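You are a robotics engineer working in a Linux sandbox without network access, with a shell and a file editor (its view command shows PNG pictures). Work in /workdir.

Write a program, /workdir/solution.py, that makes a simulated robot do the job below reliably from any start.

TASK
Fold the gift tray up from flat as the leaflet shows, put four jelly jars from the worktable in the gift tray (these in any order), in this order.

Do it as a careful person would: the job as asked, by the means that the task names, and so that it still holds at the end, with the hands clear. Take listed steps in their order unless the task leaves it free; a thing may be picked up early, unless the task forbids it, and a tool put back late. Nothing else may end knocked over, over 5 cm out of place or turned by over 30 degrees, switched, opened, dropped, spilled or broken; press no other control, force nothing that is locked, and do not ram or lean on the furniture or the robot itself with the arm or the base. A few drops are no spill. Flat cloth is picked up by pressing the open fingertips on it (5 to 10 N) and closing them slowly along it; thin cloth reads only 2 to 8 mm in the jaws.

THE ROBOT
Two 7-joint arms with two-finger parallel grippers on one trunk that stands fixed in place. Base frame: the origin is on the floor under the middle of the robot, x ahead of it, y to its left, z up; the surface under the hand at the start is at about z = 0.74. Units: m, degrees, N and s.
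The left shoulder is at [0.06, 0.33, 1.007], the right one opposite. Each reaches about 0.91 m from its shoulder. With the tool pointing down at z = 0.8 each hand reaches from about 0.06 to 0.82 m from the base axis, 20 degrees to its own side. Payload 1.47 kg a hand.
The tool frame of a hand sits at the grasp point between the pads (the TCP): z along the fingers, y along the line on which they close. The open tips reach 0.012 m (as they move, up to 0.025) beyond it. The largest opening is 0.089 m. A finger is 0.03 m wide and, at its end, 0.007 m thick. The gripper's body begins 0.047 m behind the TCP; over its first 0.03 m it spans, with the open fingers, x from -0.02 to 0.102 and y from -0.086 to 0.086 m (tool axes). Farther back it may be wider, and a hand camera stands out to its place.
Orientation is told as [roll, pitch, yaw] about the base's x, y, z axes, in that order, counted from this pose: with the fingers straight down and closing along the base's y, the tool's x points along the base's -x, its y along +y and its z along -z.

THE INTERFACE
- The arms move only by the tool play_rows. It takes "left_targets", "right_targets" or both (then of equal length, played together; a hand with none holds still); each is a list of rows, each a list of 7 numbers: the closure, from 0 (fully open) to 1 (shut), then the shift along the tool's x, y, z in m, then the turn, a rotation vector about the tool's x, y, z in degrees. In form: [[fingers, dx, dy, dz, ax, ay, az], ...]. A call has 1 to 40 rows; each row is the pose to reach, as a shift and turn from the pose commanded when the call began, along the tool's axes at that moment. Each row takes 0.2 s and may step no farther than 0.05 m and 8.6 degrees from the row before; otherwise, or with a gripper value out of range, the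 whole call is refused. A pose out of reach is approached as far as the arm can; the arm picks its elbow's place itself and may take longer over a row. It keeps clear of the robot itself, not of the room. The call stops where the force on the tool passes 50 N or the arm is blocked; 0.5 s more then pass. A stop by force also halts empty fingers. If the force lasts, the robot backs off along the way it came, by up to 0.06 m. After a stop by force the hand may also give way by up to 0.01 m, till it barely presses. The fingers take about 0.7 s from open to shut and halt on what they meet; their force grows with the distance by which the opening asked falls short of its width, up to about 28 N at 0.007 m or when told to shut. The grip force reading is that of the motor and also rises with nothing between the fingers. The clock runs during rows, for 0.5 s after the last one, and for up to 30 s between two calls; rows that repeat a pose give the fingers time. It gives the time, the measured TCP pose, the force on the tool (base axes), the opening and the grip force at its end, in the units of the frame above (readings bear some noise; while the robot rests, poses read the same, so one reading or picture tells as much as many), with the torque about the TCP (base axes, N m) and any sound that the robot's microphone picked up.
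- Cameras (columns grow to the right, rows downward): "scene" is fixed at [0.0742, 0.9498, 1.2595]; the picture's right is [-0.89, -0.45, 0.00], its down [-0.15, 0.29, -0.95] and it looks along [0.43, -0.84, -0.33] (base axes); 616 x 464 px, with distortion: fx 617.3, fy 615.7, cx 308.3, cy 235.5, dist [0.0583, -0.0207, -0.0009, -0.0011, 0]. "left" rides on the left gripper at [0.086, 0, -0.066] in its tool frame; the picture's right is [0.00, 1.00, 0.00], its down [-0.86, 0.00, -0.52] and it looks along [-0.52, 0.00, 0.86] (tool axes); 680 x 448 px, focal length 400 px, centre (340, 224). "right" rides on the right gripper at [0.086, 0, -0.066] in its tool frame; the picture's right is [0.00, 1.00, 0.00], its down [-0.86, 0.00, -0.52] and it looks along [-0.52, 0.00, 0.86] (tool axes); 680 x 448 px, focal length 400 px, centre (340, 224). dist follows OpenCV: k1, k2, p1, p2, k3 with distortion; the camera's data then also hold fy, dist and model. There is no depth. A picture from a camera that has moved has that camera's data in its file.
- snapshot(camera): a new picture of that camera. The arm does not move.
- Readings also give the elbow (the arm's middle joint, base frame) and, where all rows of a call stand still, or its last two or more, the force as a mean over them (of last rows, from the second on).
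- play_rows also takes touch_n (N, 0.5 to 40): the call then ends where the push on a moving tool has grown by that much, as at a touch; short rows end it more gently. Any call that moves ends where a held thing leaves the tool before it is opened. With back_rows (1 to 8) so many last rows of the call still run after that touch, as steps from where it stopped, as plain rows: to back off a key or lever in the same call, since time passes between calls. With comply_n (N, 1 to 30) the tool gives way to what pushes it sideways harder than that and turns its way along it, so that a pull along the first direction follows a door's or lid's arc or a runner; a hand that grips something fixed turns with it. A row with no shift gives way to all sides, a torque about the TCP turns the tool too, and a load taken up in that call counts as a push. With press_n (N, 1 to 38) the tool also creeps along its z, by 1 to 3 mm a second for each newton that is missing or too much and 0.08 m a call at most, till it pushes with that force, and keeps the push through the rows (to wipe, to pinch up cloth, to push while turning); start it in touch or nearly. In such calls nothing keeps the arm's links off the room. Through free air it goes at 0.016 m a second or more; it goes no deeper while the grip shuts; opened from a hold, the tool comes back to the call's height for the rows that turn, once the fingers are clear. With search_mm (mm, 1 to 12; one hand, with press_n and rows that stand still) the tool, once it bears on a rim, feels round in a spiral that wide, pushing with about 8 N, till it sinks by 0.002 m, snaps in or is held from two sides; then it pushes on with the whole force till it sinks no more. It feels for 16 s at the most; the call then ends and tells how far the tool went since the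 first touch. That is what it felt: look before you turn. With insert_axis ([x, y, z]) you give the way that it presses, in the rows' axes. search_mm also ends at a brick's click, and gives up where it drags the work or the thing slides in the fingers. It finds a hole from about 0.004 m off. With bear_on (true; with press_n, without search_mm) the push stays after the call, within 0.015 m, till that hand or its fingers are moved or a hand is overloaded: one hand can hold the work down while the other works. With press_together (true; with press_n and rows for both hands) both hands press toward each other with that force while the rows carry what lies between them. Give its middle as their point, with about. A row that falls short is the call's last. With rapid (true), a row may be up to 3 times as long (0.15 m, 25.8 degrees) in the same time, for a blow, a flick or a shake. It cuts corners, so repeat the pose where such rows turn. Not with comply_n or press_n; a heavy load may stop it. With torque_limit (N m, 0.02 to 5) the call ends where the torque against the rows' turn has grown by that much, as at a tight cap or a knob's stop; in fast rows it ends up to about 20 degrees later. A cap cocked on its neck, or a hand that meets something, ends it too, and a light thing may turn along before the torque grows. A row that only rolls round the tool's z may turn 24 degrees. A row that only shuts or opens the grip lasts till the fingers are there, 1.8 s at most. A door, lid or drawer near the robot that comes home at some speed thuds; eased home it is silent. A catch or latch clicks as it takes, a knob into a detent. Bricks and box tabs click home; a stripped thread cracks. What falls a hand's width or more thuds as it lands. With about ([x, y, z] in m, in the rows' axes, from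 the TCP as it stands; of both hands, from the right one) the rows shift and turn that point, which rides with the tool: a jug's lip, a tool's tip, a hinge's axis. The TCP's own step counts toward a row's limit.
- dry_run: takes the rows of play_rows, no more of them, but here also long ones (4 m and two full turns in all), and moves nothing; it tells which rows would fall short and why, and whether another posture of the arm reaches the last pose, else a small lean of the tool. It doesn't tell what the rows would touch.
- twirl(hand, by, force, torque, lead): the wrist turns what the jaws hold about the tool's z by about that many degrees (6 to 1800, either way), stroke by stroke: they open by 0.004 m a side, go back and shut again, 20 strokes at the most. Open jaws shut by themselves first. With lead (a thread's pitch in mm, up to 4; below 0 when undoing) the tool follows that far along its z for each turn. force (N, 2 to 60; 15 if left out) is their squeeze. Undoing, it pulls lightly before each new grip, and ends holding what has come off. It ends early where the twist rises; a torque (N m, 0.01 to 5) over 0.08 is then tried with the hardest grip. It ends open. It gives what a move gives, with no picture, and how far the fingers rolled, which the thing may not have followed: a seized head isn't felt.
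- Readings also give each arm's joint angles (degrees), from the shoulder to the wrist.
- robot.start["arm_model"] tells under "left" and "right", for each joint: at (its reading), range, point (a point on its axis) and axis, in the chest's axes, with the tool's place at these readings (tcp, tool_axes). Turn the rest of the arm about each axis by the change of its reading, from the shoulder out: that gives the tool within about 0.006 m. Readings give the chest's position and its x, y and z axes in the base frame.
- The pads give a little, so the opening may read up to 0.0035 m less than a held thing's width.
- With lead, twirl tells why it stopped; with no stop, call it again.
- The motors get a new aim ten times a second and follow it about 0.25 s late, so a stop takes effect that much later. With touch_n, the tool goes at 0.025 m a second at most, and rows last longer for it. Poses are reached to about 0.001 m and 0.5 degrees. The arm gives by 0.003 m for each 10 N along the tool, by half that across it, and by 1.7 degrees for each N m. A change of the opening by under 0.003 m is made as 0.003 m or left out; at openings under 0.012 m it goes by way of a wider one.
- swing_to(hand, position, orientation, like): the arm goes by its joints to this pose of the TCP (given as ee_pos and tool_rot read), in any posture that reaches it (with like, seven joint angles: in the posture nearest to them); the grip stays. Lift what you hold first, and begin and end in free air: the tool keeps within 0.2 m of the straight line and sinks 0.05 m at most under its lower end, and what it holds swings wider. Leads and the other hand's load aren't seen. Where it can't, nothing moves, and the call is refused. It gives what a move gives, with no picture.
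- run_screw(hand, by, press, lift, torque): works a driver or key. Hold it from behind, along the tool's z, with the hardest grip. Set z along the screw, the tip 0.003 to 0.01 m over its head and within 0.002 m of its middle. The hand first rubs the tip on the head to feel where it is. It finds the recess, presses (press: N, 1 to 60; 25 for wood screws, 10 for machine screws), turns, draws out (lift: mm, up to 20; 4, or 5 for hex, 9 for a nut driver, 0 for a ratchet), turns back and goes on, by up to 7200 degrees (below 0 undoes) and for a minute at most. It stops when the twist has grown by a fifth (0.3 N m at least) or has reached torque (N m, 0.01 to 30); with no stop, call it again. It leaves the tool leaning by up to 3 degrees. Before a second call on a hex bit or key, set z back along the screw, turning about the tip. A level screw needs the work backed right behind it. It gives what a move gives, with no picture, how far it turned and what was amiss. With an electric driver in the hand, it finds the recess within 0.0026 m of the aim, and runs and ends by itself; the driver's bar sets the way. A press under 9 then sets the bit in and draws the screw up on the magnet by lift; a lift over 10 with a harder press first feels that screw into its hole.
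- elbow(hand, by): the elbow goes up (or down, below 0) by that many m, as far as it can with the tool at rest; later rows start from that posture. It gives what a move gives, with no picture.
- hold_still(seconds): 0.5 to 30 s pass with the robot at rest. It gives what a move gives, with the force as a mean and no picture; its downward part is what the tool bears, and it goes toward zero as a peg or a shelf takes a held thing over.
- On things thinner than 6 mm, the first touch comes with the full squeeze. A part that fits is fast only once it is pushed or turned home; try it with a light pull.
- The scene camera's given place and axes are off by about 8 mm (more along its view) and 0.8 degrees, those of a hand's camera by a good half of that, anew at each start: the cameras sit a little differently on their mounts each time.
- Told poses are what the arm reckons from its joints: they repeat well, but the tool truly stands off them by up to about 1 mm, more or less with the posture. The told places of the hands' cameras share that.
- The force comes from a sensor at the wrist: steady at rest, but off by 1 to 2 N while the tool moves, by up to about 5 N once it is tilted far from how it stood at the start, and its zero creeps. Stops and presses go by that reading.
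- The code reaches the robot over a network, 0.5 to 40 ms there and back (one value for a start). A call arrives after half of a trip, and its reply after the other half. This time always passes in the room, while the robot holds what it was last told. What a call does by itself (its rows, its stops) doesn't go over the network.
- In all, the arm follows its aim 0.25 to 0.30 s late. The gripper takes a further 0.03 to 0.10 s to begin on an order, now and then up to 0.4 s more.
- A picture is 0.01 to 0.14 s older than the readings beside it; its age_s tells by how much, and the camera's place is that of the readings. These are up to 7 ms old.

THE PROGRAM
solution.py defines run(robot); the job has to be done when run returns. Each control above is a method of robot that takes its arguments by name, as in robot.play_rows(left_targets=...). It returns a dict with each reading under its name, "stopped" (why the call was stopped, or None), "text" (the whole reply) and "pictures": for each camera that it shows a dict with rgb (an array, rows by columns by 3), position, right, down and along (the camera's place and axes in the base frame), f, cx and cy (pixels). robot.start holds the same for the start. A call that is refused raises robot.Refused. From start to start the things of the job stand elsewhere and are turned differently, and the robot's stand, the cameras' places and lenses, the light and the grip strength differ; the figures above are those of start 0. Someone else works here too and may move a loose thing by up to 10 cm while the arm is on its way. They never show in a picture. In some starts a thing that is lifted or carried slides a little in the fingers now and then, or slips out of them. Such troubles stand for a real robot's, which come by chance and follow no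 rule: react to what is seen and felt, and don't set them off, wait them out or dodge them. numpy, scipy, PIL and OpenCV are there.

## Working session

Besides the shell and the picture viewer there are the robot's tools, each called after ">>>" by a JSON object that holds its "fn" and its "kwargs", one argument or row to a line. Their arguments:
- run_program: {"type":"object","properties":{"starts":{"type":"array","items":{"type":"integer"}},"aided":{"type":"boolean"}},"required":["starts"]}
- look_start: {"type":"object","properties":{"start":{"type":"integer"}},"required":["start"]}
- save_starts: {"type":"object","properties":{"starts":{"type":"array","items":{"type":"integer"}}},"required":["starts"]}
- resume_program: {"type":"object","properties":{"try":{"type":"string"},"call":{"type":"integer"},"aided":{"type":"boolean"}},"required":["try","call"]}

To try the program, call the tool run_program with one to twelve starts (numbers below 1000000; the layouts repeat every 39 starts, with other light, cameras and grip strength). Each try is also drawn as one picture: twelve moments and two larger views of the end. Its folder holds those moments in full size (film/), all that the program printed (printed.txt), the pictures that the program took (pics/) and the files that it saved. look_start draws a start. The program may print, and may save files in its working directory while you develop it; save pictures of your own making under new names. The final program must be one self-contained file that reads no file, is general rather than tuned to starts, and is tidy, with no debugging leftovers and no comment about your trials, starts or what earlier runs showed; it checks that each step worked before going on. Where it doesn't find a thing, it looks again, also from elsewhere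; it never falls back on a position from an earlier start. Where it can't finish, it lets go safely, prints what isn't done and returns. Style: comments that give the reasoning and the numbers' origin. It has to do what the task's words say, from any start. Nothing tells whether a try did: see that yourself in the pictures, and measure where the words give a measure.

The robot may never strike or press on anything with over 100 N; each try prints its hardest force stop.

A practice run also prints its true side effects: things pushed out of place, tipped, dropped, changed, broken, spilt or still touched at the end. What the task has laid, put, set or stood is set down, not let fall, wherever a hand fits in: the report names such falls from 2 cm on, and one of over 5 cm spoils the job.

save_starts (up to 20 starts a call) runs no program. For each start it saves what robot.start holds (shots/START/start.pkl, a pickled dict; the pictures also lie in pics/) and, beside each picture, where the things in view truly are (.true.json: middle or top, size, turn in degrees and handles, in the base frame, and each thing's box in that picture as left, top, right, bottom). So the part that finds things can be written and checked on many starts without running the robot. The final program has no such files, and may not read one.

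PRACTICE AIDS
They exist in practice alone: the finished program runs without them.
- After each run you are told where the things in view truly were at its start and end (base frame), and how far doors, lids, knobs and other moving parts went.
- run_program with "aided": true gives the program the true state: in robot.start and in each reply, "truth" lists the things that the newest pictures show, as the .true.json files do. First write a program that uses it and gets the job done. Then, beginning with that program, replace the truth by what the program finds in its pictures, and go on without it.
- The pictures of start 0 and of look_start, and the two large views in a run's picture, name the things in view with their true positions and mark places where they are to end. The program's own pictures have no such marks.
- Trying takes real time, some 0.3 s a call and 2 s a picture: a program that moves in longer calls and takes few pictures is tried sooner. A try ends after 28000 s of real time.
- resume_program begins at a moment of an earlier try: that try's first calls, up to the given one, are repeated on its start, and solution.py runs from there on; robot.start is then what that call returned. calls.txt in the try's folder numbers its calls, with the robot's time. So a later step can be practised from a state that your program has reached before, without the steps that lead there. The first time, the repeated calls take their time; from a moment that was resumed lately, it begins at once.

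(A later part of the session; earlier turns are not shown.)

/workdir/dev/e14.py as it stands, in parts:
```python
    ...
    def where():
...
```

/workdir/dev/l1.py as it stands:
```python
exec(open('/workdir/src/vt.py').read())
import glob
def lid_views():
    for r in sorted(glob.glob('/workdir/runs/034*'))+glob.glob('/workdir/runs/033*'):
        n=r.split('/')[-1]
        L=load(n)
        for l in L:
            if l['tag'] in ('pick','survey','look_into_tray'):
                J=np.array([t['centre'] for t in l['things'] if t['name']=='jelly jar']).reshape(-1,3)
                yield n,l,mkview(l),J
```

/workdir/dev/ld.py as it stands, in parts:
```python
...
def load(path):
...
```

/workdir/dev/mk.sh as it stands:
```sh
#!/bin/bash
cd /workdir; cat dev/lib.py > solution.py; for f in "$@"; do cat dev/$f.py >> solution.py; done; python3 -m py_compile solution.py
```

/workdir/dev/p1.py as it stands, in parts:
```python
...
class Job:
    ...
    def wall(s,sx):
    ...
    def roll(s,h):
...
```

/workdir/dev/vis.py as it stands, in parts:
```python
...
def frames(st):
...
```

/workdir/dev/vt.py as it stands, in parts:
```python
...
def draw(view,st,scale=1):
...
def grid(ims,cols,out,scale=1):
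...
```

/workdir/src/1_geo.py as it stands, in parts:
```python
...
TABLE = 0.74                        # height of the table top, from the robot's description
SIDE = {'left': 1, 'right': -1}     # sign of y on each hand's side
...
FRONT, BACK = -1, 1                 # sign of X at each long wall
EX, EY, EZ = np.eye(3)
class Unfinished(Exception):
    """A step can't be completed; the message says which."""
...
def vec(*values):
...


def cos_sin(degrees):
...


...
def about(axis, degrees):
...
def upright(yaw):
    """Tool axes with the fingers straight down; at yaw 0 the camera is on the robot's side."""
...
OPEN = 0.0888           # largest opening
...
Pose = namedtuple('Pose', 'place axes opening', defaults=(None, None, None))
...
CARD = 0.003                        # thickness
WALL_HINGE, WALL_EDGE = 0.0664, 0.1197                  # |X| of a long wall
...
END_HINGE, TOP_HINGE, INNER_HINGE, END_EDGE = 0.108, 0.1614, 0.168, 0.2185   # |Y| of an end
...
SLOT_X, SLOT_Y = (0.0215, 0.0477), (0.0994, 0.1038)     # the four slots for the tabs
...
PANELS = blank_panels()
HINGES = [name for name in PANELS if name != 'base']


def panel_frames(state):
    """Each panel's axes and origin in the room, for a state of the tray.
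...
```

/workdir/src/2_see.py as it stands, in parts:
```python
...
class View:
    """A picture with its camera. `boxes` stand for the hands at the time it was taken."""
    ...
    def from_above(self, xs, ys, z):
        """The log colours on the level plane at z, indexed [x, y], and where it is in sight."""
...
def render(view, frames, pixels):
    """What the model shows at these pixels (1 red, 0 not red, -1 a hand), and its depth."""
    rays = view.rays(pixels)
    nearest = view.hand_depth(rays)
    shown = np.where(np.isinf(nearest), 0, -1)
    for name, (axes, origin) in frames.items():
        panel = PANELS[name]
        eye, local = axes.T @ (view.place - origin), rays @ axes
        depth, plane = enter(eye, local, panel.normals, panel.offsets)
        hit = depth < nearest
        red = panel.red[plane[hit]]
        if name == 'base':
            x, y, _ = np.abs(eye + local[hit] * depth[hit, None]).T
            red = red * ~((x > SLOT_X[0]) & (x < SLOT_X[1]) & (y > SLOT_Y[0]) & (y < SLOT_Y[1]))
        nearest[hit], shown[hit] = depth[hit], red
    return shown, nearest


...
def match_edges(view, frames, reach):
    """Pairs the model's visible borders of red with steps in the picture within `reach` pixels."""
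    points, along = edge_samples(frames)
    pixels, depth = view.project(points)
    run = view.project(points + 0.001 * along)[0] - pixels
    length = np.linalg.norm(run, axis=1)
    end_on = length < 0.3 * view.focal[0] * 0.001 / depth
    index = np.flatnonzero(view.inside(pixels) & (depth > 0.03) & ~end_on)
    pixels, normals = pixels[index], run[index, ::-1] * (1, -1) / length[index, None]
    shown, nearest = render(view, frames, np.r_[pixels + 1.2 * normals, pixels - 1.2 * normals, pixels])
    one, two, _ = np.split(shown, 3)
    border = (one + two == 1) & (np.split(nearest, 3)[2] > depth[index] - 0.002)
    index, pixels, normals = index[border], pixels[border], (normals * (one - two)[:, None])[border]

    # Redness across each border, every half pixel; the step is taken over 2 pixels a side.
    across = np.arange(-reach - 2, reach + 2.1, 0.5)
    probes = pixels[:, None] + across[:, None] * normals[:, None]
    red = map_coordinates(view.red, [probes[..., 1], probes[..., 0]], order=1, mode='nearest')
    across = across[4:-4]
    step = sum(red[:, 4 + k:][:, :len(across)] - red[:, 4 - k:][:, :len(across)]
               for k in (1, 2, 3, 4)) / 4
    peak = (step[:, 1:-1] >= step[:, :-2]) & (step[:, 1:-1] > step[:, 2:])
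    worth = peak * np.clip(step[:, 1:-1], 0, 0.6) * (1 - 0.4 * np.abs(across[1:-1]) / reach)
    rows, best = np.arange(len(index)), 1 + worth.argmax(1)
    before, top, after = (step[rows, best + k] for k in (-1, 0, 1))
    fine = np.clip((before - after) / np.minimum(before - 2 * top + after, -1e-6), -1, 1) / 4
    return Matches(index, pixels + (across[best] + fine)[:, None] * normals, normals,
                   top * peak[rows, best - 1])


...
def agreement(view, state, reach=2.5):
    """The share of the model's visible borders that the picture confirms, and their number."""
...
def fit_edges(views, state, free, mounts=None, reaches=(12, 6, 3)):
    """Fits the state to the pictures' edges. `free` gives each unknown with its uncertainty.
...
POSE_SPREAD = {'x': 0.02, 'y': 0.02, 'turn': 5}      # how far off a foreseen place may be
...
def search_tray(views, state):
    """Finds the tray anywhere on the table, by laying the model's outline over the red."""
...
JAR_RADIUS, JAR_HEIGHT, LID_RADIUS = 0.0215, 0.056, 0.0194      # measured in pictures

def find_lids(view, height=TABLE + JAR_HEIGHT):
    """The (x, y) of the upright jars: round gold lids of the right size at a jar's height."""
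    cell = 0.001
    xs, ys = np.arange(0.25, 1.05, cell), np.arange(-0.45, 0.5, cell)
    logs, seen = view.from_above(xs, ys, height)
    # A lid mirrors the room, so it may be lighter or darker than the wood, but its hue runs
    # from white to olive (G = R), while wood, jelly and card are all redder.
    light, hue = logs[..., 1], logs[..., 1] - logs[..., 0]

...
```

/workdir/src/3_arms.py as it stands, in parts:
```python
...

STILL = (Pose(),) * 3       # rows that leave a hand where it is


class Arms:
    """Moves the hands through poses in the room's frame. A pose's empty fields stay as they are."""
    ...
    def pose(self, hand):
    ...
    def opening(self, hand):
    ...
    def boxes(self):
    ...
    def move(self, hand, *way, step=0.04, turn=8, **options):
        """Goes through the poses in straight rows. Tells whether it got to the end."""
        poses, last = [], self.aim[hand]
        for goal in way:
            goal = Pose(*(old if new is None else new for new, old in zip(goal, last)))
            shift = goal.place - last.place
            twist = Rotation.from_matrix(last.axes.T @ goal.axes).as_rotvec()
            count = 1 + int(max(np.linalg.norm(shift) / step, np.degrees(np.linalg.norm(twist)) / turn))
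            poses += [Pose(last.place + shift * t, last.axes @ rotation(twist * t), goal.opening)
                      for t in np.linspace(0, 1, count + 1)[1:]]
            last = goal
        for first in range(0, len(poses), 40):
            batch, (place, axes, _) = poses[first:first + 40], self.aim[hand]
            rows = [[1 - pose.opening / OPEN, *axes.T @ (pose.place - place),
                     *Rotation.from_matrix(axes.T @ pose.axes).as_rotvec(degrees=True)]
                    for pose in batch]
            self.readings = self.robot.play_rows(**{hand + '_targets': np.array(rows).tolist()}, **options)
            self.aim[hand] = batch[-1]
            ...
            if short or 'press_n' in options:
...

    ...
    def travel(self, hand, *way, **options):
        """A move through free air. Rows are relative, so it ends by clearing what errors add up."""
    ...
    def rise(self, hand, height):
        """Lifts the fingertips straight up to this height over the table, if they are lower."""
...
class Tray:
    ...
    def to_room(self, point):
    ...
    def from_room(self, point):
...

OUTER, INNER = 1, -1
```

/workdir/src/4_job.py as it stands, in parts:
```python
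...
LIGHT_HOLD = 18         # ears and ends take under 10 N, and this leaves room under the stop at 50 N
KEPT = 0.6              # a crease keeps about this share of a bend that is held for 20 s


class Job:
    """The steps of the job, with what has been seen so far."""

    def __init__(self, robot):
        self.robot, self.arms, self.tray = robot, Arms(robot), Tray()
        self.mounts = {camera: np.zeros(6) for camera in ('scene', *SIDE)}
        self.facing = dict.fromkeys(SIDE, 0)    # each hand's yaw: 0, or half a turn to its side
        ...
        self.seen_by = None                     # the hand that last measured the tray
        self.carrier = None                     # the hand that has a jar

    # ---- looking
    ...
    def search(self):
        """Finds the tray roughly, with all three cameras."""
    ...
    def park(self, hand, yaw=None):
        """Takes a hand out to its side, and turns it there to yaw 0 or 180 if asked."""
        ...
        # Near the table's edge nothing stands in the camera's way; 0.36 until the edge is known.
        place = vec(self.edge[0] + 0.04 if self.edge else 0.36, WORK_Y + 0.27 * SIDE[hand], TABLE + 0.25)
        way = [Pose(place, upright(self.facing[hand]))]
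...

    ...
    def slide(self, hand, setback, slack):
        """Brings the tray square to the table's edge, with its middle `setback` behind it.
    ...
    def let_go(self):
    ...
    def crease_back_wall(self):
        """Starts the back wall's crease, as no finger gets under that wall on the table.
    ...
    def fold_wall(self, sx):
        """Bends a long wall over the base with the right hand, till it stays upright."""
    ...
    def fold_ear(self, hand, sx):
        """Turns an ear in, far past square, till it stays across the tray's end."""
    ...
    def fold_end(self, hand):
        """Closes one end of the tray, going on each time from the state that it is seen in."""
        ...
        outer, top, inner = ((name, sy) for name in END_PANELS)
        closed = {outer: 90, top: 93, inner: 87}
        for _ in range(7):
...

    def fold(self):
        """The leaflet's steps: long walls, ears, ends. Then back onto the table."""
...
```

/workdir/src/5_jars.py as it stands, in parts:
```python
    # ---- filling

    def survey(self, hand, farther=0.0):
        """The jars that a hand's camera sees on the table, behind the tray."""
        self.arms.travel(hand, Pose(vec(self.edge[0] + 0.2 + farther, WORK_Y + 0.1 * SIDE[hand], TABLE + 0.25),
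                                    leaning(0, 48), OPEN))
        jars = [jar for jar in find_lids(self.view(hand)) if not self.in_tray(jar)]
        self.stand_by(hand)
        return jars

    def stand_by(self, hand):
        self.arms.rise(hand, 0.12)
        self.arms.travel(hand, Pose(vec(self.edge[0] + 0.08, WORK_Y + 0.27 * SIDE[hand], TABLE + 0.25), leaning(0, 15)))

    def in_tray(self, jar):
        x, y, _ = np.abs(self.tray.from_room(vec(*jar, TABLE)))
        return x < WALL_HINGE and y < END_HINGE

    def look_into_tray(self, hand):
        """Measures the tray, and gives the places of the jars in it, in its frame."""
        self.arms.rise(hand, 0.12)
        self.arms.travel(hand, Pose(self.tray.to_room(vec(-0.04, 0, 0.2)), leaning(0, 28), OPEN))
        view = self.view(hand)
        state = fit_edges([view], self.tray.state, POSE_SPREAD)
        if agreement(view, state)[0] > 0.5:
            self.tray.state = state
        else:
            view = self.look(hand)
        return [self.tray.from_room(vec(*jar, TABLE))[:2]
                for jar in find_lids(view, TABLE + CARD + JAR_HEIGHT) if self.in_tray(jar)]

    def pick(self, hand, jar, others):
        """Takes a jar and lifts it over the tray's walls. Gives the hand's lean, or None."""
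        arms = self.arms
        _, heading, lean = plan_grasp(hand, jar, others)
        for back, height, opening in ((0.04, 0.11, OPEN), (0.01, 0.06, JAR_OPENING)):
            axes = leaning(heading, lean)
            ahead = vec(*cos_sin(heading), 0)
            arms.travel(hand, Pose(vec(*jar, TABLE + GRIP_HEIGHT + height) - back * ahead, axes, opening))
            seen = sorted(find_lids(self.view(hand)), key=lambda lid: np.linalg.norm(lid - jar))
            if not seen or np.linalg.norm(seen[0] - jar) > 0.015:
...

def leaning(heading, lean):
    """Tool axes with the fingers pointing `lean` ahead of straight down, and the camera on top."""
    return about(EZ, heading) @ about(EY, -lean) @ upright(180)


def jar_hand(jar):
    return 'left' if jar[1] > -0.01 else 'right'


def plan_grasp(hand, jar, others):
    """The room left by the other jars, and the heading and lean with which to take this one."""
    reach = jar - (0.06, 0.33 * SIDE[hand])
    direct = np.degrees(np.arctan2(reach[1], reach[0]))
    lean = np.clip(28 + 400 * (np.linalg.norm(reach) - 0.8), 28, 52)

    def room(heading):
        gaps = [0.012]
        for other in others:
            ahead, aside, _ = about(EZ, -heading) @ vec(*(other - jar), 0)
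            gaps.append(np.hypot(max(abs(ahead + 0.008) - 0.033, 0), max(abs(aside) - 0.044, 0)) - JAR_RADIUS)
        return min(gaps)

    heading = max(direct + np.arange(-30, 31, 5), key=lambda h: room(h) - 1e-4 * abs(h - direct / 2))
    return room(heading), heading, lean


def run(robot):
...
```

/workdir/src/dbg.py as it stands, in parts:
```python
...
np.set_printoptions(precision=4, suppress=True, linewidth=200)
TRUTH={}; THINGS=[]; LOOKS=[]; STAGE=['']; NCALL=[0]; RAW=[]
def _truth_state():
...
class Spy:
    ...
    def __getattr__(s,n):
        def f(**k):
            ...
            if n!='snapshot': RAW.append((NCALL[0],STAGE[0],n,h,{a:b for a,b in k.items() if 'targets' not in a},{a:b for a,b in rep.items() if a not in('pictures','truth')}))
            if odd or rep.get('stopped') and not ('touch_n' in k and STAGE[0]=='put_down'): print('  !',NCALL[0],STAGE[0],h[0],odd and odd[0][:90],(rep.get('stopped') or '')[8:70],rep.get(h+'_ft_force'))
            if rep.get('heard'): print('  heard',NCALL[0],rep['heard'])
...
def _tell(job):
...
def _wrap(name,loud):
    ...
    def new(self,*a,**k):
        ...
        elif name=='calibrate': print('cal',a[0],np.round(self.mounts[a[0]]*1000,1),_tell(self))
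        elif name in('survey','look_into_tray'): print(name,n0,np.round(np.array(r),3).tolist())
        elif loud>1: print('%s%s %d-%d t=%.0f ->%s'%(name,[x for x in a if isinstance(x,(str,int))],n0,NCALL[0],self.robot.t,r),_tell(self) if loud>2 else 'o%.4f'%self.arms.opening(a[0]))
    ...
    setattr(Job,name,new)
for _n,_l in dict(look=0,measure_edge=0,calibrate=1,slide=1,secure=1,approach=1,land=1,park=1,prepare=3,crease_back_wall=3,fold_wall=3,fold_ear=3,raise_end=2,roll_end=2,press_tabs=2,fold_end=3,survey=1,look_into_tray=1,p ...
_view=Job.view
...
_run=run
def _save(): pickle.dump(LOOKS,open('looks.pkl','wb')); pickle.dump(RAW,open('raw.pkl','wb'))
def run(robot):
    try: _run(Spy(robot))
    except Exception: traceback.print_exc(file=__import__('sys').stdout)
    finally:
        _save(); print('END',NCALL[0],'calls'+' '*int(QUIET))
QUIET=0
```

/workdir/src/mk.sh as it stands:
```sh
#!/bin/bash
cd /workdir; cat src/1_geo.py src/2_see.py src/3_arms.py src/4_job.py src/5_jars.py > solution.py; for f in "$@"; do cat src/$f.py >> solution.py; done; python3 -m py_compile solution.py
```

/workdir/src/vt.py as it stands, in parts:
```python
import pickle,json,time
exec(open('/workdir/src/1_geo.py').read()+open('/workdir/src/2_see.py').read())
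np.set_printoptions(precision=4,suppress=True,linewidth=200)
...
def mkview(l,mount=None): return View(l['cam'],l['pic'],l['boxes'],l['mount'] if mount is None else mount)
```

```bash
cd /workdir && python3 - <<'E'
def rep(a,b):
    global s
    assert s.count(a)==1,(s.count(a),a)
    s=s.replace(a,b)
p='src/2_see.py'; s=open(p).read()
a=s.index('def find_lids')
s=s[:a]+'''def find_lids(views, height):
    """The (x, y) of the upright jars, clearest first: plain discs of a lid's size at `height`.

    Laid on that level, the pictures agree on a lid but not on things above or below it.
    """
    cell = 0.001
    xs, ys = np.arange(0.25, 1.05, cell), np.arange(-0.45, 0.5, cell)
    angles = range(0, 360, 15)
    disc = cv2.getStructuringElement(cv2.MORPH_ELLIPSE, (27, 27)).astype('f4')
    disc /= disc.sum()

    def ring(layers, radius, angle):
        dx, dy = np.round(vec(*cos_sin(angle)) * radius / cell).astype(int)
        return [np.roll(layer, (-dx, -dy), (0, 1)) for layer in layers]

    total = in_sight = 0
    for view in views:
        logs, seen = view.from_above(xs, ys, height)
        light, hue = logs[..., 1], logs[..., 1] - logs[..., 0]
        # A lid mirrors the room, so it may be lighter or darker than the wood; but its rim is a
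        # step all round, and along part of it the much redder jelly shows.
        rim = jelly = 0
        for angle in angles:
            light_in, hue_in, seen_in = ring((light, hue, seen), LID_RADIUS - 0.003, angle)
            light_out, hue_out, seen_out = ring((light, hue, seen), LID_RADIUS + 0.002, angle)
            both = (seen_in & seen_out).astype('f4')
            step = np.abs(hue_in - hue_out) / 0.06 + np.abs(light_in - light_out) / 0.25
            rim += both * np.clip(step - 0.4, 0, 1)
            jelly += both * np.clip((hue_in - hue_out) / 0.1 - 2, 0, 1)
            in_sight += both
        # Its face is smooth, unlike print, and its hue lies between gold (-0.26) and white (0).
        smooth = cv2.filter2D(np.abs(light - cv2.GaussianBlur(light, (0, 0), 2)), -1, disc) < 0.02
        gold = np.abs(cv2.filter2D(hue, -1, disc) + 0.12) < 0.18
        total += rim * (smooth & gold) * np.minimum(0.6 + 0.1 * jelly, 1)
    # Of several pictures, two have to show it. Lids then score over 0.7, other things under 0.5.
    score = cv2.blur(total / np.maximum(in_sight, 20 * min(len(views), 2)), (3, 3))

    lids = []
    while score.max() > 0.6:
        i, j = np.unravel_index(score.argmax(), score.shape)
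        near = np.hypot(xs[:, None] - xs[i], ys[None, :] - ys[j])
        weight = np.clip(score - 0.9 * score[i, j], 0, None) * (near < 0.005)
        lids.append(vec(xs @ weight.sum(1), ys @ weight.sum(0)) / weight.sum())
        score[near < 0.03] = 0
    return lids
'''
open(p,'w').write(s)

p='src/3_arms.py'; s=open(p).read()
rep("rows = [[1 - pose.opening / OPEN,","rows = [[max(0, 1 - pose.opening / OPEN),")
rep('''

OUTER, INNER = 1, -1
''','''

def leaning(heading, lean):
    """Tool axes with the fingers pointing `lean` ahead of straight down, and the camera on top."""
    return about(EZ, heading) @ about(EY, -lean) @ upright(180)


def plan_grasp(jar, others):
    """The hand, heading and lean with which to take a jar that stands among the others."""
    hand = 'left' if jar[1] > -0.01 else 'right'
    reach = jar - (SHOULDER[0], SHOULDER[1] * SIDE[hand])
    direct = np.degrees(np.arctan2(reach[1], reach[0]))
    # At 28 degrees the camera looks straight down. Beyond 0.8 m the wrist has to stay farther back.
    lean = np.clip(28 + 400 * (np.linalg.norm(reach) - 0.8), 28, 52)

    def room(heading):
        """The gap to the nearest other jar: below the lids the fingers take 66 x 88 mm."""
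        gaps = [0.012]      # more than that is of no use
        for other in others:
            ahead, aside, _ = about(EZ, -heading) @ vec(*(other - jar), 0)
            gaps.append(np.hypot(max(abs(ahead + 0.008) - 0.033, 0), max(abs(aside) - 0.044, 0)) - JAR_RADIUS)
        return min(gaps)

    heading = max(direct + np.arange(-30, 31, 5), key=lambda h: room(h) - 1e-4 * abs(h - direct / 2))
    return hand, heading, lean
''')
rep("STILL = (Pose(),) * 3       # rows that leave a hand where it is\n","STILL = (Pose(),) * 3       # rows that leave a hand where it is\nOUTER, INNER = 1, -1        # of two fingers astride an end wall\nSHOULDER = (0.06, 0.33)     # x and |y|, from the robot's description\n")
open(p,'w').write(s)

p='src/4_job.py'; s=open(p).read()
rep("WORK_Y + 0.27 * SIDE[hand], TABLE + 0.25)","WORK_Y + 0.3 * SIDE[hand], TABLE + 0.25)")
rep("        self.carrier = None                     # the hand that has a jar\n","        self.placed = []                        # the jars in the tray, in its frame\n")
rep('''KEPT = 0.6              # a crease keeps about this share of a bend that is held for 20 s
''','''KEPT = 0.6              # a crease keeps about this share of a bend that is held for 20 s

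GRIP_HEIGHT = 0.046     # of the TCP over a jar's foot: the fingers' links stay over the other lids
CARRY = 0.078           # how far a jar is lifted: 2 cm over the walls and the other lids
JAR_OPENING = 0.056     # 6 mm of room on each side of a jar
# The jars' places leave room for a finger on both sides. They lie a little toward the back
# and are filled from the back, as the hand leans in over the front wall.
SPOTS = [vec(x, y) for x in (0.032, -0.019) for y in (0.043, -0.043)]
''')
a=s.index("    def fold(self):")
s=s[:a]+'''    def fold_walls(self):
        self.crease_back_wall()
        for sx in (FRONT, BACK):
            self.fold_wall(sx)

    def fold_ears(self):
        for hand in ('right', 'left'):
            for sx in (BACK, FRONT):
                self.fold_ear(hand, sx)

    def fold_ends(self):
        for hand in ('left', 'right'):
            self.fold_end(hand)

    def slide_back(self):
        """Slides the tray back, till all of it stands 4 cm from the table's edge."""
        self.let_go()
        for hand in SIDE:
            self.park(hand, 180)
        self.slide('left', WALL_HINGE + 0.04, 0.012)

'''
open(p,'w').write(s)

open('src/5_jars.py','w').write('''    # ---- filling

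    def in_tray(self, jar):
        x, y, _ = np.abs(self.tray.from_room(vec(*jar, TABLE)))
        return x < WALL_HINGE and y < END_HINGE

    def survey(self):
        """The jars that stand on the table and are still needed, the nearest first."""
        self.park('right')
        self.arms.rise('left', 0.12)
        # The hand stays short of the leaflets, and leans so that its camera looks 17 degrees ahead.
        for ahead, ys in ((0.2, (0.15, 0.03, -0.09)), (0.12, (-0.11, 0.0, 0.17, 0.28)), (0.22, (0.26, 0.1, -0.05))):
            views = []
            for y in ys:
                self.arms.travel('left', Pose(vec(self.edge[0] + ahead, y, TABLE + 0.25), leaning(0, 48), OPEN))
                views.append(self.view('left'))
            jars = [jar for jar in find_lids(views, TABLE + JAR_HEIGHT) if not self.in_tray(jar)]
            if jars:
                return sorted(jars[:len(SPOTS) - len(self.placed)], key=lambda jar: jar[0])
        raise Unfinished('no other upright jar is to be seen')

    def spot_tray(self, hand):
        """A picture from where the hand is, to measure the tray. None if it was elsewhere."""
        view = self.view(hand)
        state = fit_edges([view], self.tray.state, POSE_SPREAD)
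        share, count = agreement(view, state)
        if share > 0.7 and count > 40:
            self.tray.state = state
            return view
        self.search()
        return None

    def count_jars(self, hand):
        """Looks into the tray from above, and notes where jars stand in it."""
        self.arms.rise(hand, 0.12)
        for height in (0.2, 0.24, 0.18, 0.28):
            self.arms.travel(hand, Pose(self.tray.to_room(vec(-0.04, 0, height)), leaning(0, 28), OPEN))
            if view := self.spot_tray(hand):
                self.placed = [self.tray.from_room(vec(*jar, TABLE))[:2]
                               for jar in find_lids([view], TABLE + CARD + JAR_HEIGHT) if self.in_tray(jar)]
                return
        raise Unfinished('the tray is not to be made out')

    def has_jar(self, hand):
        """The pads give by up to 3.5 mm, so a jar reads 0.039 to 0.043, or 0.035 by its lid."""
        return self.arms.aim[hand].opening == 0 and 0.033 < self.arms.opening(hand) < 0.047

    def pick(self, hand, jar, heading, lean):
        """Takes a jar and lifts it over the tray's walls. False if it is gone or has slipped out."""
        arms = self.arms
        # From here the camera sees the lid from straight above, clear of the fingers.
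        over = vec(*(jar - 0.03 * vec(*cos_sin(heading))), TABLE + GRIP_HEIGHT + 0.09)
        arms.travel(hand, Pose(over, leaning(heading, lean), JAR_OPENING))
        seen = [lid for lid in find_lids([self.view(hand)], TABLE + JAR_HEIGHT) if np.linalg.norm(lid - jar) < 0.015]
        if seen:
            place = vec(*seen[0], TABLE + GRIP_HEIGHT)
            if arms.travel(hand, Pose(place + 0.045 * EZ)) and arms.move(hand, Pose(place), touch_n=6):
                arms.move(hand, Pose(opening=0.0), Pose())
            if self.has_jar(hand):
                arms.move(hand, Pose(place + CARRY * EZ), Pose(), step=0.02)
        return self.has_jar(hand)

    def lower(self, hand):
        """Lowers a jar till it touches. True if it then stands on the table or the tray's base."""
        arms = self.arms
        arms.move(hand, Pose(vec(*arms.aim[hand].place[:2], TABLE + GRIP_HEIGHT - 0.006)), touch_n=5)
        # It may have slid down in the fingers a little; a wall or another jar is 53 mm higher.
        return arms.pose(hand)[0][2] < TABLE + GRIP_HEIGHT + 0.028

    def release(self, hand):
        self.arms.move(hand, Pose(opening=JAR_OPENING), Pose())
        self.arms.rise(hand, 0.12)

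    def set_in(self, hand, lean):
        """Stands the jar on the free spot, after a look whether the tray is still there."""
        arms, tray = self.arms, self.tray
        # The first spot that is free; failing that, the one farthest from the jars that are in.
        spot = max(SPOTS, key=lambda spot: min([0.046] + [np.linalg.norm(spot - jar) for jar in self.placed]))

        def over():
            return Pose(tray.to_room(vec(*spot, GRIP_HEIGHT + CARRY)), leaning(tray.state['turn'], lean))

        for _ in range(5):
            arms.travel(hand, over())
            if not self.has_jar(hand):
                return
            if self.spot_tray(hand):
                arms.travel(hand, over())
                if self.lower(hand) or not self.has_jar(hand):
                    return
                arms.move(hand, over())
        raise Unfinished('a jar finds no place in the tray')

    def fill(self):
        """Stands the jars in the tray one by one, and counts them after each."""
        hand, loose = 'left', []
        self.count_jars(hand)
        for _ in range(16):
            if len(self.placed) >= len(SPOTS):
                return
            if not loose:
                hand, loose = 'left', self.survey()
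            jar, before = loose.pop(0), len(self.placed)
            idle, (hand, heading, lean) = hand, plan_grasp(jar, loose)
            if idle != hand:
                self.park(idle)
            carried = self.pick(hand, jar, heading, lean)
            if carried:
                self.set_in(hand, lean)
            self.release(hand)
            if carried:
                self.count_jars(hand)
            if len(self.placed) <= before:      # it was moved or has slipped out, so look afresh
                loose = []
        raise Unfinished('a jar can not be brought into the tray')

    def withdraw(self):
        """Sets down what is held, lets go of the tray and takes both hands clear."""
        self.let_go()
        for hand in SIDE:
            if self.has_jar(hand):
                self.lower(hand)
                self.release(hand)
        for hand in SIDE:
            self.park(hand)


def run(robot):
    job = Job(robot)
    steps = {'bring the blank to the edge': job.prepare,
             'fold the long walls up': job.fold_walls,
             'fold the ears in': job.fold_ears,
             'roll the ends over and lock them': job.fold_ends,
             'slide the tray back': job.slide_back,
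             'put the jars in': job.fill}
    try:
        for name in list(steps):
            steps[name]()
            del steps[name]
    except (Unfinished, robot.Refused) as trouble:
        print(f'Stopped: {trouble}. Not done: {"; ".join(steps)}. Jars in the tray: {len(job.placed)} of 4.')
    job.withdraw()
''')
p='src/dbg.py'; s=open(p).read()
rep("elif name in('survey','look_into_tray'): print(name,n0,np.round(np.array(r),3).tolist())","elif name=='survey': print(name,n0,np.round(np.array(r),3).tolist())\n        elif name=='count_jars': print(name,n0,np.round(np.array(self.placed),3).tolist())\n        elif name=='spot_tray': print('   . spot %d %.2f/%d'%(NCALL[0],*AG[0]),_tell(self)[:32])")
rep("survey=1,look_into_tray=1,pick=2,put_down=1","survey=1,count_jars=1,spot_tray=0,pick=2,set_in=2,lower=1")
rep("STAGE[0]=='put_down'","STAGE[0]=='lower'")
rep("QUIET=0\n","")
rep("print('END',NCALL[0],'calls'+' '*int(QUIET))","print('END',NCALL[0],'calls')")
open(p,'w').write(s)
E
src/mk.sh dbg && cat > dev/l5.py <<'E'
exec(open('/workdir/dev/l1.py').read())
acc={}
for n,l,v,J in lid_views():
    if not n.startswith('034'): continue
    acc.setdefault(n,[]).append(v)
    if l['tag']=='pick' or len(acc[n])==3:
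        P=find_lids(acc[n] if l['tag']=='survey' else [v],TABLE+JAR_HEIGHT)
        print(n,l['tag'],[np.round(1000*(p-J[np.linalg.norm(J[:,:2]-p,axis=1).argmin(),:2])).astype(int).tolist() for p in P])
L=pickle.load(open('runs/027_start0/looks.pkl','rb'))
M={'left':vec(-2.0081,-4.072,-2.5209,3.4254,-1.7061,0.3165)/1000,'right':vec(-2.8609,1.668,-2.6595,13.6489,-4.026,-5.2693)/1000}
for l in L:
    if l['tag'] in('over','placed'):
        v=View(l['cam'],l['pic'],boxes(l['last']),M[l['cam']]); g=[t for t in l['things'] if t['name']=='gift tray'][0]
        tr=dict({k:90.0 for k in HINGES},x=g['centre'][0],y=g['centre'][1],turn=(g['yaw']+180)%180-90)
        out=[]
        for d in ((.002,.002),(0,.02),(.03,0),(0,-.05)):
            st=fit_edges([v],{**tr,'x':tr['x']+d[0],'y':tr['y']+d[1]},POSE_SPREAD); out.append('%.2f/%d (%.0f %.0f)'%(*agreement(v,st),(st['x']-tr['x'])*1000,(st['y']-tr['y'])*1000))
        print(l['tag'],l['cam'],out)
E
python3 dev/l5.py
```

```text
034_start12 survey [[-5, -4], [-4, -2], [-4, -3], [-5, -5]]
034_start12 pick [[-3, 0], [-3, -2]]
034_start12 pick [[-2, -4], [-3, -6], [-3, 0]]
034_start21 survey [[2, 0], [4, 0], [3, 1], [4, 2]]
034_start21 pick [[2, 1]]
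034_start21 pick [[3, 0], [3, -2], [5, 1]]
034_start33 survey [[-6, -2], [-6, -5], [-6, -6], [-7, -4]]
034_start33 pick [[-4, -2], [-4, 0]]
034_start33 pick [[-4, -1], [-5, 1]]
034_start34 survey [[-2, 1], [-1, 4], [-1, 2], [-2, 1]]
034_start34 pick [[3, 5], [4, 3]]
034_start34 pick [[-1, 2], [0, 5], [0, 8]]
034_start36 survey [[1, -1], [1, 0], [0, 2], [0, -1]]
034_start36 pick [[2, 3], [1, 2], [64, 70]]
034_start36 pick [[2, 2], [1, 4], [0, 1]]
034_start4 survey [[3, -3], [1, -4], [2, -5], [3, -2]]
034_start4 pick [[3, -4], [2, -2]]
034_start4 pick [[0, -5], [0, -4]]
over right ['0.66/62 (-0 0)', '0.32/45 (-0 20)', '0.12/16 (30 1)', '0.53/37 (-0 -51)']
placed right ['0.63/101 (-0 1)', '0.36/49 (-0 29)', '0.28/51 (30 1)', '0.53/50 (-0 -51)']
over left ['0.36/100 (-1 -1)', '0.18/53 (-2 -8)', '0.27/47 (30 -0)', '0.14/42 (-1 -50)']
placed left ['0.39/108 (-1 -0)', '0.23/50 (-2 20)', '0.29/54 (30 -0)', '0.15/42 (-1 -52)']
over right ['0.60/81 (-1 1)', '0.23/49 (-1 20)', '0.16/28 (34 1)', '0.46/40 (-1 -50)']
placed right ['0.80/158 (-1 1)', '0.36/75 (-1 20)', '0.29/60 (30 1)', '0.65/79 (-0 -52)']
over right ['0.72/136 (-0 0)', '0.41/51 (-0 20)', '0.30/64 (32 0)', '0.23/49 (-0 -56)']
placed right ['0.79/169 (-0 0)', '0.52/83 (-0 20)', '0.30/71 (30 1)', '0.31/66 (-0 -57)']
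```

```bash
cd /workdir && cat > dev/v1.py <<'E'
exec(open('/workdir/src/vt.py').read())
L=pickle.load(open('runs/027_start0/looks.pkl','rb'))
M={'left':vec(-2.0081,-4.072,-2.5209,3.4254,-1.7061,0.3165)/1000,'right':vec(-2.8609,1.668,-2.6595,13.6489,-4.026,-5.2693)/1000}
ims=[]
for l in L:
    if l['tag'] in('over','placed') and len(ims)<4:
        v=View(l['cam'],l['pic'],boxes(l['last']),M[l['cam']]); g=[t for t in l['things'] if t['name']=='gift tray'][0]
        tr=dict({k:90.0 for k in HINGES},x=g['centre'][0],y=g['centre'][1],turn=(g['yaw']+180)%180-90)
        st=fit_edges([v],tr,POSE_SPREAD); ims.append(draw(v,l['pic']['rgb'],st))
ims=[ims[0],ims[2],ims[3]]
for l in load('033'):
    if l['tag']=='look_into_tray':
        v=mkview(l); st=fit_edges([v],l['state'],POSE_SPREAD); print(l['call'],agreement(v,st)); im=draw(v,l['pic']['rgb'],st)
grid(ims+[im],2,'dev/a.png')
E
python3 dev/v1.py
```

```text
349 (np.float64(0.7117117117117117), np.int64(158))
371 (np.float64(0.7117117117117117), np.int64(158))
410 (np.float64(0.7), np.int64(154))
424 (np.float64(0.7149321266968326), np.int64(158))
448 (np.float64(0.7058823529411765), np.int64(156))
469 (np.float64(0.7136363636363636), np.int64(157))
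```

View /workdir/dev/a.png

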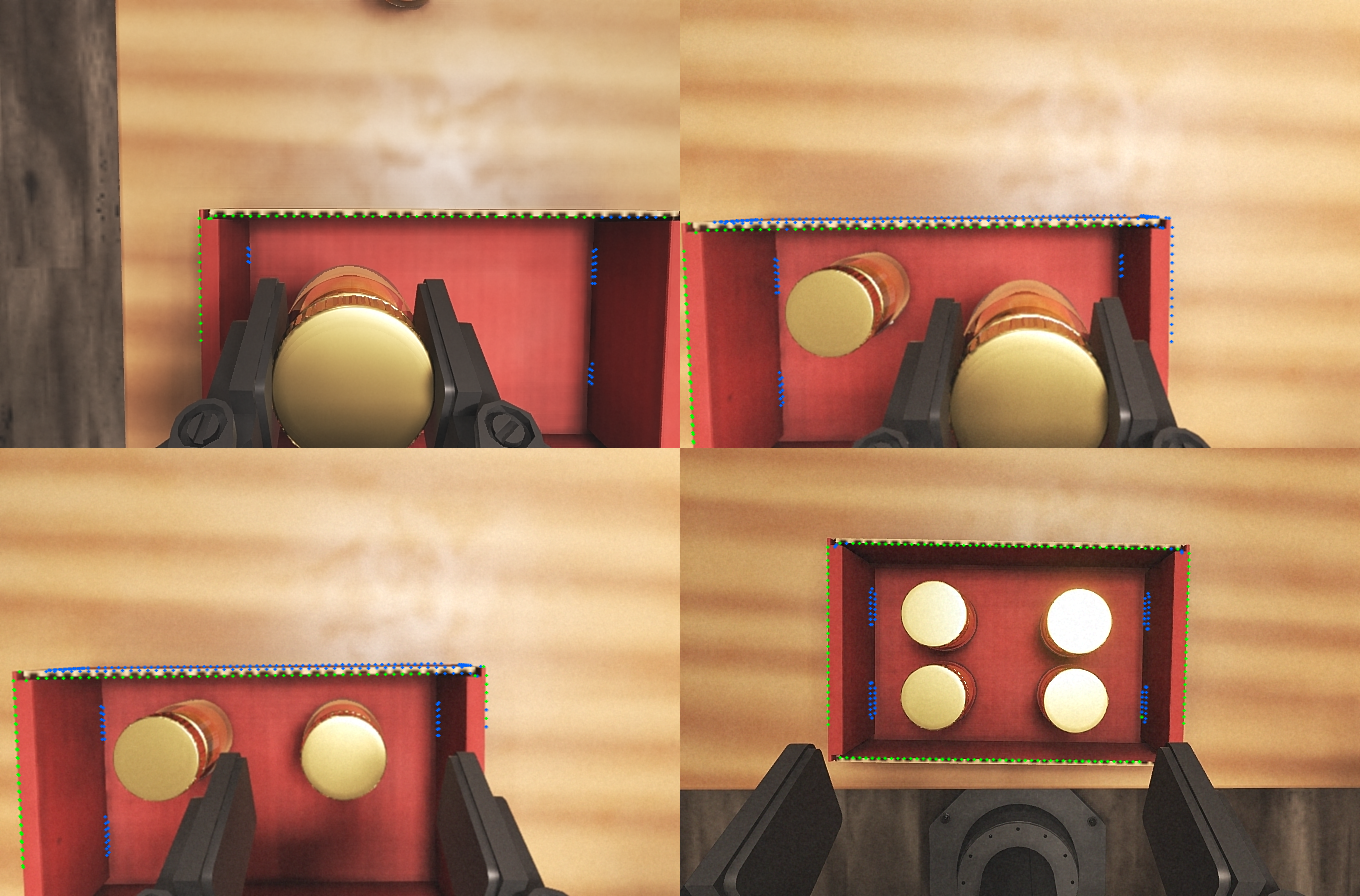

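```bash
cd /workdir && python3 - <<'E'
def rep(a,b):
    global s
    assert s.count(a)==1,(s.count(a),a)
    s=s.replace(a,b)
p='src/2_see.py'; s=open(p).read()
rep('''            x, y, _ = np.abs(eye + local[hit] * depth[hit, None]).T
            red = red * ~((x > SLOT_X[0]) & (x < SLOT_X[1]) & (y > SLOT_Y[0]) & (y < SLOT_Y[1]))
''','''            x, y, _ = (eye + local[hit] * depth[hit, None]).T
            for sy in (-1, 1):
                # The table shows through the slots, till the end stands upright and its tabs fill them.
                if ('outer', sy) not in frames or frames['outer', sy][0][2, 2] > 0.2:
                    red = red * ~((np.digitize(np.abs(x), SLOT_X) == 1) & (np.digitize(sy * y, SLOT_Y) == 1))
''')
rep('''    shown, nearest = render(view, frames, np.r_[pixels + 1.2 * normals, pixels - 1.2 * normals, pixels])
    one, two, _ = np.split(shown, 3)
    border = (one + two == 1) & (np.split(nearest, 3)[2] > depth[index] - 0.002)
''','''    # An edge counts if nothing hides it, and if each side of it is at least 2.5 pixels wide.
    sides = [pixels + offset * normals for offset in (0, 1.2, -1.2, 2.5, -2.5)]
    shown, nearest = render(view, frames, np.concatenate(sides))
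    _, one, two, beyond_one, beyond_two = np.split(shown, 5)
    border = ((one + two == 1) & (one == beyond_one) & (two == beyond_two)
              & (nearest[:len(index)] > depth[index] - 0.002))
''')
open(p,'w').write(s)
p='src/1_geo.py'; s=open(p).read()
rep('''HINGES = [name for name in PANELS if name != 'base']
''','''HINGES = [name for name in PANELS if name != 'base']
# The angles in the finished tray: the tabs draw each inner wall, and with it the top, down a little.
FOLDED = {name: {'top': 93.5, 'inner': 86}.get(name[0], 89.5) for name in HINGES}
''')
open(p,'w').write(s)
p='src/4_job.py'; s=open(p).read()
rep("closed = {outer: 90, top: 93, inner: 87}","closed = {hinge: FOLDED[hinge] for hinge in (outer, top, inner)}")
open(p,'w').write(s)
p='src/5_jars.py'; s=open(p).read()
rep("state = fit_edges([view], self.tray.state, POSE_SPREAD)\n        share, count = agreement(view, state)","state = fit_edges([view], {**self.tray.state, **FOLDED}, POSE_SPREAD, reaches=(20, 10, 5))\n        share, count = agreement(view, state, 5)")
rep("share > 0.7 and count > 40","share > 0.85 and count > 40")
open(p,'w').write(s)
s=open('dev/l5.py').read()
s=s[:s.index('acc={}')]+s[s.index('L=pickle'):].replace("{k:90.0 for k in HINGES}","FOLDED").replace("POSE_SPREAD);","POSE_SPREAD,reaches=(20,10,5));").replace("agreement(v,st)","agreement(v,st,5)")
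open('dev/l5.py','w').write(s)
E
python3 dev/l5.py; python3 dev/v2.py
```

```text
over right ['0.99/68 (-1 0)', '0.45/49 (-1 19)', '0.17/15 (30 0)', '0.61/42 (-1 -51)']
placed right ['0.99/104 (-1 1)', '0.42/48 (-1 21)', '0.37/51 (30 1)', '0.59/42 (-1 -54)']
over left ['0.51/110 (-2 -1)', '0.33/53 (-2 9)', '0.39/52 (30 -1)', '0.17/38 (-2 -77)']
placed left ['0.52/108 (-2 -1)', '0.46/51 (-2 24)', '0.36/54 (30 -1)', '0.22/34 (-2 -100)']
over right ['0.85/81 (-1 0)', '0.30/48 (-1 20)', '0.24/28 (34 1)', '0.50/43 (-1 -51)']
placed right ['1.00/157 (-1 1)', '0.44/74 (-1 20)', '0.37/55 (30 1)', '0.65/67 (-1 -50)']
over right ['0.90/130 (-1 -0)', '0.62/53 (-1 20)', '0.39/59 (32 0)', '0.31/41 (-1 -50)']
placed right ['1.00/168 (-0 0)', '0.77/84 (-0 20)', '0.39/71 (30 0)', '0.44/63 (-0 -50)']
107 1.7s 0.89/248 (-1 +1 +0.3)w+25
141 2.8s 0.99/162 (-1 +0 +0.5)w-56 e--2/0 w+26
153 3.1s 1.00/190 (-1 +0 -0.4)w-93 e---33 e-+-30/-33 w+25
162 3.0s 0.98/332 (-1 +1 -0.1)w-92 e---32 e-+-33 w+11/64 e+-2/0
176 3.1s 0.98/357 (-0 -0 -0.2)w-92 e---32 e-+-33 w+96 e+--43/-41 e++-30/-41
185 4.0s 0.93/343 (+0 +1 -0.3)w-92 e---32 e-+-33 w+91 e+-89 e++-43/-41
194 3.4s 0.90/318 (+0 +1 -0.3)w-88 e--89 e-+-33 w+97/90 e+-88 e++-43/-41
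234 3.4s 0.96/339 (+1 +2 +0.2)w-88 e--89 e-+-33 w+90 e+-84/87 e++86
243 3.5s 0.97/343 (+0 +1 +0.3)w-87 e--89 e-+89 w+90 e+-84/87 e++86
253 10.1s 0.94/402 (+1 +2 +0.1)w-87 e--89 e-+89 w+90 e+-84/87 e++86/90 o+53 t+45/48 i+3
267 9.9s 0.94/269 (+1 +1 +0.2)w-87 e--89 e-+88 w+91 e+-84/87 e++86 o+52 t+87/52 i+0/40
272 13.1s 0.91/429 (+0 +1 +0.0)w-88 e--90 e-+90 w+90 e+-84/87 e++86 o+52 t+57/52 i+36/40
```

```bash
cd /workdir && python3 - <<'E'
def rep(a,b):
    global s
    assert s.count(a)==1,(s.count(a),a)
    s=s.replace(a,b)
p='src/2_see.py'; s=open(p).read()
rep('''        nearest[hit], shown[hit] = depth[hit], red
''','''        grazing = np.abs(np.sum(local[hit] * panel.normals[plane[hit]], 1)) < 0.05      # mirrors the room
        nearest[hit], shown[hit] = depth[hit], np.where(grazing, -1, red)
''')
rep("(1 red, 0 not red, -1 a hand)","(1 red, 0 not red, -1 unknown)")
open(p,'w').write(s)
p='src/5_jars.py'; s=open(p).read()
rep('''        """A picture from where the hand is, to measure the tray. None if it was elsewhere."""
        view = self.view(hand)
        state = fit_edges([view], {**self.tray.state, **FOLDED}, POSE_SPREAD, reaches=(20, 10, 5))
        share, count = agreement(view, state, 5)
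        if share > 0.85 and count > 40:
            self.tray.state = state
            return view
        self.search()
        return None
''','''        """Measures the folded tray from where the hand is. Gives the view, or None if it has moved off."""
        view, before = self.view(hand), {**self.tray.state, **FOLDED}
        state = fit_edges([view], before, POSE_SPREAD, reaches=(20, 10, 5))
        share, count = agreement(view, state, 5)
        if share < 0.7 or count < 40:
            self.search()
            # The search is good to about 1 cm; if it finds the tray where it was, that stands.
            if any(abs(self.tray.state[key] - before[key]) > 0.7 * POSE_SPREAD[key] for key in POSE_SPREAD):
                return None
            state = before
        self.tray.state = state
        return view
''')
open(p,'w').write(s)
E
python3 dev/l5.py; cat > dev/v3.py <<'E'
exec(open('/workdir/src/vt.py').read())
L=load('033')
prev=None
for l in L:
    if l['tag']=='look_into_tray':
        v=mkview(l); t=time.time(); st=search_tray([v],{**l['state'],**FOLDED}); print(l['call'],[round(st[k]-l['truth'][k],3) for k in POSE_SPREAD],'%.1fs'%(time.time()-t))
E
python3 dev/v3.py
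```

```text
over right ['0.99/68 (-1 0)', '0.45/49 (-1 19)', '0.17/15 (30 0)', '0.62/42 (-1 -51)']
placed right ['0.99/104 (-1 1)', '0.42/48 (-1 21)', '0.37/51 (30 1)', '0.59/42 (-1 -54)']
over left ['0.94/111 (-2 -1)', '0.88/50 (-2 19)', '0.39/52 (30 -1)', '0.30/36 (-2 -77)']
placed left ['0.98/108 (-2 -1)', '0.75/51 (-2 24)', '0.36/54 (30 -1)', '0.55/33 (-2 -100)']
over right ['0.85/81 (-1 0)', '0.30/48 (-1 20)', '0.24/28 (34 1)', '0.50/43 (-1 -51)']
placed right ['1.00/157 (-1 1)', '0.44/74 (-1 20)', '0.37/55 (30 1)', '0.65/67 (-1 -50)']
over right ['0.90/130 (-1 -0)', '0.62/53 (-1 20)', '0.39/59 (32 0)', '0.31/41 (-1 -50)']
placed right ['1.00/168 (-0 0)', '0.77/84 (-0 20)', '0.39/71 (30 0)', '0.44/63 (-0 -50)']
349 [np.float64(-0.003), np.float64(0.001), np.float64(0.5)] 0.2s
371 [np.float64(-0.004), np.float64(-0.0), np.float64(0.5)] 0.2s
410 [np.float64(-0.002), np.float64(0.001), np.float64(1.0)] 0.2s
424 [np.float64(-0.002), np.float64(0.001), np.float64(0.5)] 0.2s
448 [np.float64(-0.003), np.float64(0.002), np.float64(0.0)] 0.2s
469 [np.float64(-0.003), np.float64(0.002), np.float64(-0.5)] 0.2s
```

```bash
cd /workdir && python3 - <<'E'
s=open('src/dbg.py').read()
s=s.replace("print(","_log(").replace("TRUTH={};","LOG=[]\ndef _log(*a): LOG.append(' '.join(map(str,a)))\nTRUTH={};")
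s=s.replace("def _save(): ","def _save(): open('log.txt','w').write('\\n'.join(LOG)+'\\n'); ")
s=s.replace("_log('END',NCALL[0],'calls')","print('END',NCALL[0],'calls; odd:',[l[4:22] for l in LOG if l.startswith('  !')][:8])")
s=s.replace("traceback._log_exc","traceback.print_exc")
open('src/dbg.py','w').write(s)
E
grep -n "print" src/dbg.py | cut -c1-160; src/mk.sh dbg; python3 -m pyflakes solution.py 2>/dev/null | head
```

```text
4:np.set_printoptions(precision=4, suppress=True, linewidth=200)
72:    except Exception: traceback.print_exc(file=__import__('sys').stdout)
74:        _save(); print('END',NCALL[0],'calls; odd:',[l[4:22] for l in LOG if l.startswith('  !')][:8])
```

```bash
cd /workdir && python3 src/resume.py 032 310 "job.fold_end('right'); job.slide_back(); job.fill()"
```

```text
resume at call 309 fold_end right left {'left': 180, 'right': 0}
```

>>> {"fn": "resume_program", "kwargs": {
  "try": "032_start18",
  "call": 309,
  "aided": true
}}

```text
start 18: the program ran to its end; ended at 912 s after 108 calls; force stops 0; side effects: none; picture: runs/035_start18/film.png
truly, at the start (base frame, m): gift tray middle [0.586, 0.089, 0.742], turned -129.0 degrees; jelly jar middle [0.778, 0.02, 0.768], turned -95.0 degrees; gift tray inside top [0.589, 0.086, 0.743], turned -129.0 degrees; jelly jar middle [0.772, 0.187, 0.768], turned -71.0 degrees; jelly jar middle [0.767, -0.117, 0.768], turned -114.0 degrees; jelly jar middle [0.784, 0.094, 0.768], turned -106.0 degrees; gift tray front wall middle [0.514, 0.147, 0.742], turned to -0.0 degrees (shut 90.0, open 0.0); gift tray left front ear middle [0.599, 0.251, 0.742], turned to 0.0 degrees (shut 90.0, open 0.0); gift tray right inner wall middle [0.464, -0.062, 0.742], turned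 to 0.0 degrees (shut 90.0, open 0.0); gift tray right wall top middle [0.482, -0.039, 0.742], turned to -0.0 degrees (shut 90.0, open 0.0); gift tray left outer wall middle [0.671, 0.193, 0.741], turned to -0.0 degrees (shut 90.0, open 0.0); gift tray right front ear middle [0.43, 0.042, 0.742], turned to 0.0 degrees (shut 90.0, open 0.0); gift tray left wall top middle [0.69, 0.217, 0.741], turned to 0.0 degrees (shut 90.0, open 0.0); gift tray right outer wall middle [0.501, -0.016, 0.742], turned to 0.0 degrees (shut 90.0, open 0.0); gift tray right back ear middle [0.573, -0.074, 0.741], turned to 0.0 degrees (shut 90.0, open 0.0); gift tray left inner wall middle [0.708, 0.239, 0.741], turned to 0.0 degrees (shut 90.0, open 0.0)
truly, at the end (base frame, m): gift tray middle [0.522, 0.008, 0.741], turned -90.0 degrees; jelly jar middle [0.556, 0.051, 0.771], turned -121.0 degrees; gift tray inside top [0.526, 0.008, 0.743], turned -90.0 degrees; jelly jar middle [0.555, -0.033, 0.771], turned -65.0 degrees; jelly jar middle [0.504, 0.05, 0.771], turned -86.0 degrees; jelly jar middle [0.504, -0.034, 0.771], turned -98.0 degrees; gift tray right wall top middle [0.523, -0.098, 0.794], turned to 91.3 degrees (shut 90.0, open 0.0); gift tray left wall top middle [0.522, 0.113, 0.794], turned to 93.5 degrees (shut 90.0, open 0.0); gift tray right outer wall middle [0.523, -0.101, 0.768], turned to 89.5 degrees (shut 90.0, open 0.0); gift tray left front ear middle [0.484, 0.113, 0.767], turned to 89.6 degrees (shut 90.0, open 0.0); gift tray left outer wall middle [0.522, 0.116, 0.768], turned to 89.5 degrees (shut 90.0, open 0.0); gift tray right inner wall middle [0.523, -0.094, 0.768], turned to 87.9 degrees (shut 90.0, open 0.0); gift tray left inner wall middle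 [0.522, 0.109, 0.768], turned to 85.8 degrees (shut 90.0, open 0.0); gift tray left back ear middle [0.559, 0.113, 0.767], turned to 89.6 degrees (shut 90.0, open 0.0); chew tower leaflet middle [0.731, -0.42, 0.873], turned 90.0 degrees; gift tray front wall middle [0.456, 0.007, 0.768], turned to 89.4 degrees (shut 90.0, open 0.0)
truly, parts that move: gift tray front wall turns from 90 (shut) to 0 (open) degrees: -0 at the start, -0 to 89.4 on the way, 89.4 at the end; gift tray left front ear turns from 90 (shut) to 0 (open) degrees: 0 at the start, 0 to 89.6 on the way, 89.6 at the end; gift tray right inner wall turns from 90 (shut) to 0 (open) degrees: 0 at the start, 0 to 107.6 on the way, 87.9 at the end; gift tray right wall top turns from 90 (shut) to 0 (open) degrees: -0 at the start, -0 to 98.6 on the way, 91.3 at the end; gift tray left outer wall turns from 90 (shut) to 0 (open) degrees: -0 at the start, -0 to 89.5 on the way, 89.5 at the end; gift tray right front ear turns from 90 (shut) to 0 (open) degrees: 0 at the start, 0 to 90.1 on the way, 89.6 at the end; gift tray left wall top turns from 90 (shut) to 0 (open) degrees: 0 at the start, 0 to 93.5 on the way, 93.5 at the end; gift tray right outer wall turns from 90 (shut) to 0 (open) degrees: 0 at the start, 0 to 90.5 on the way, 89.5 at the end
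END 417 calls; odd: ['343 slide l [] in ']
```

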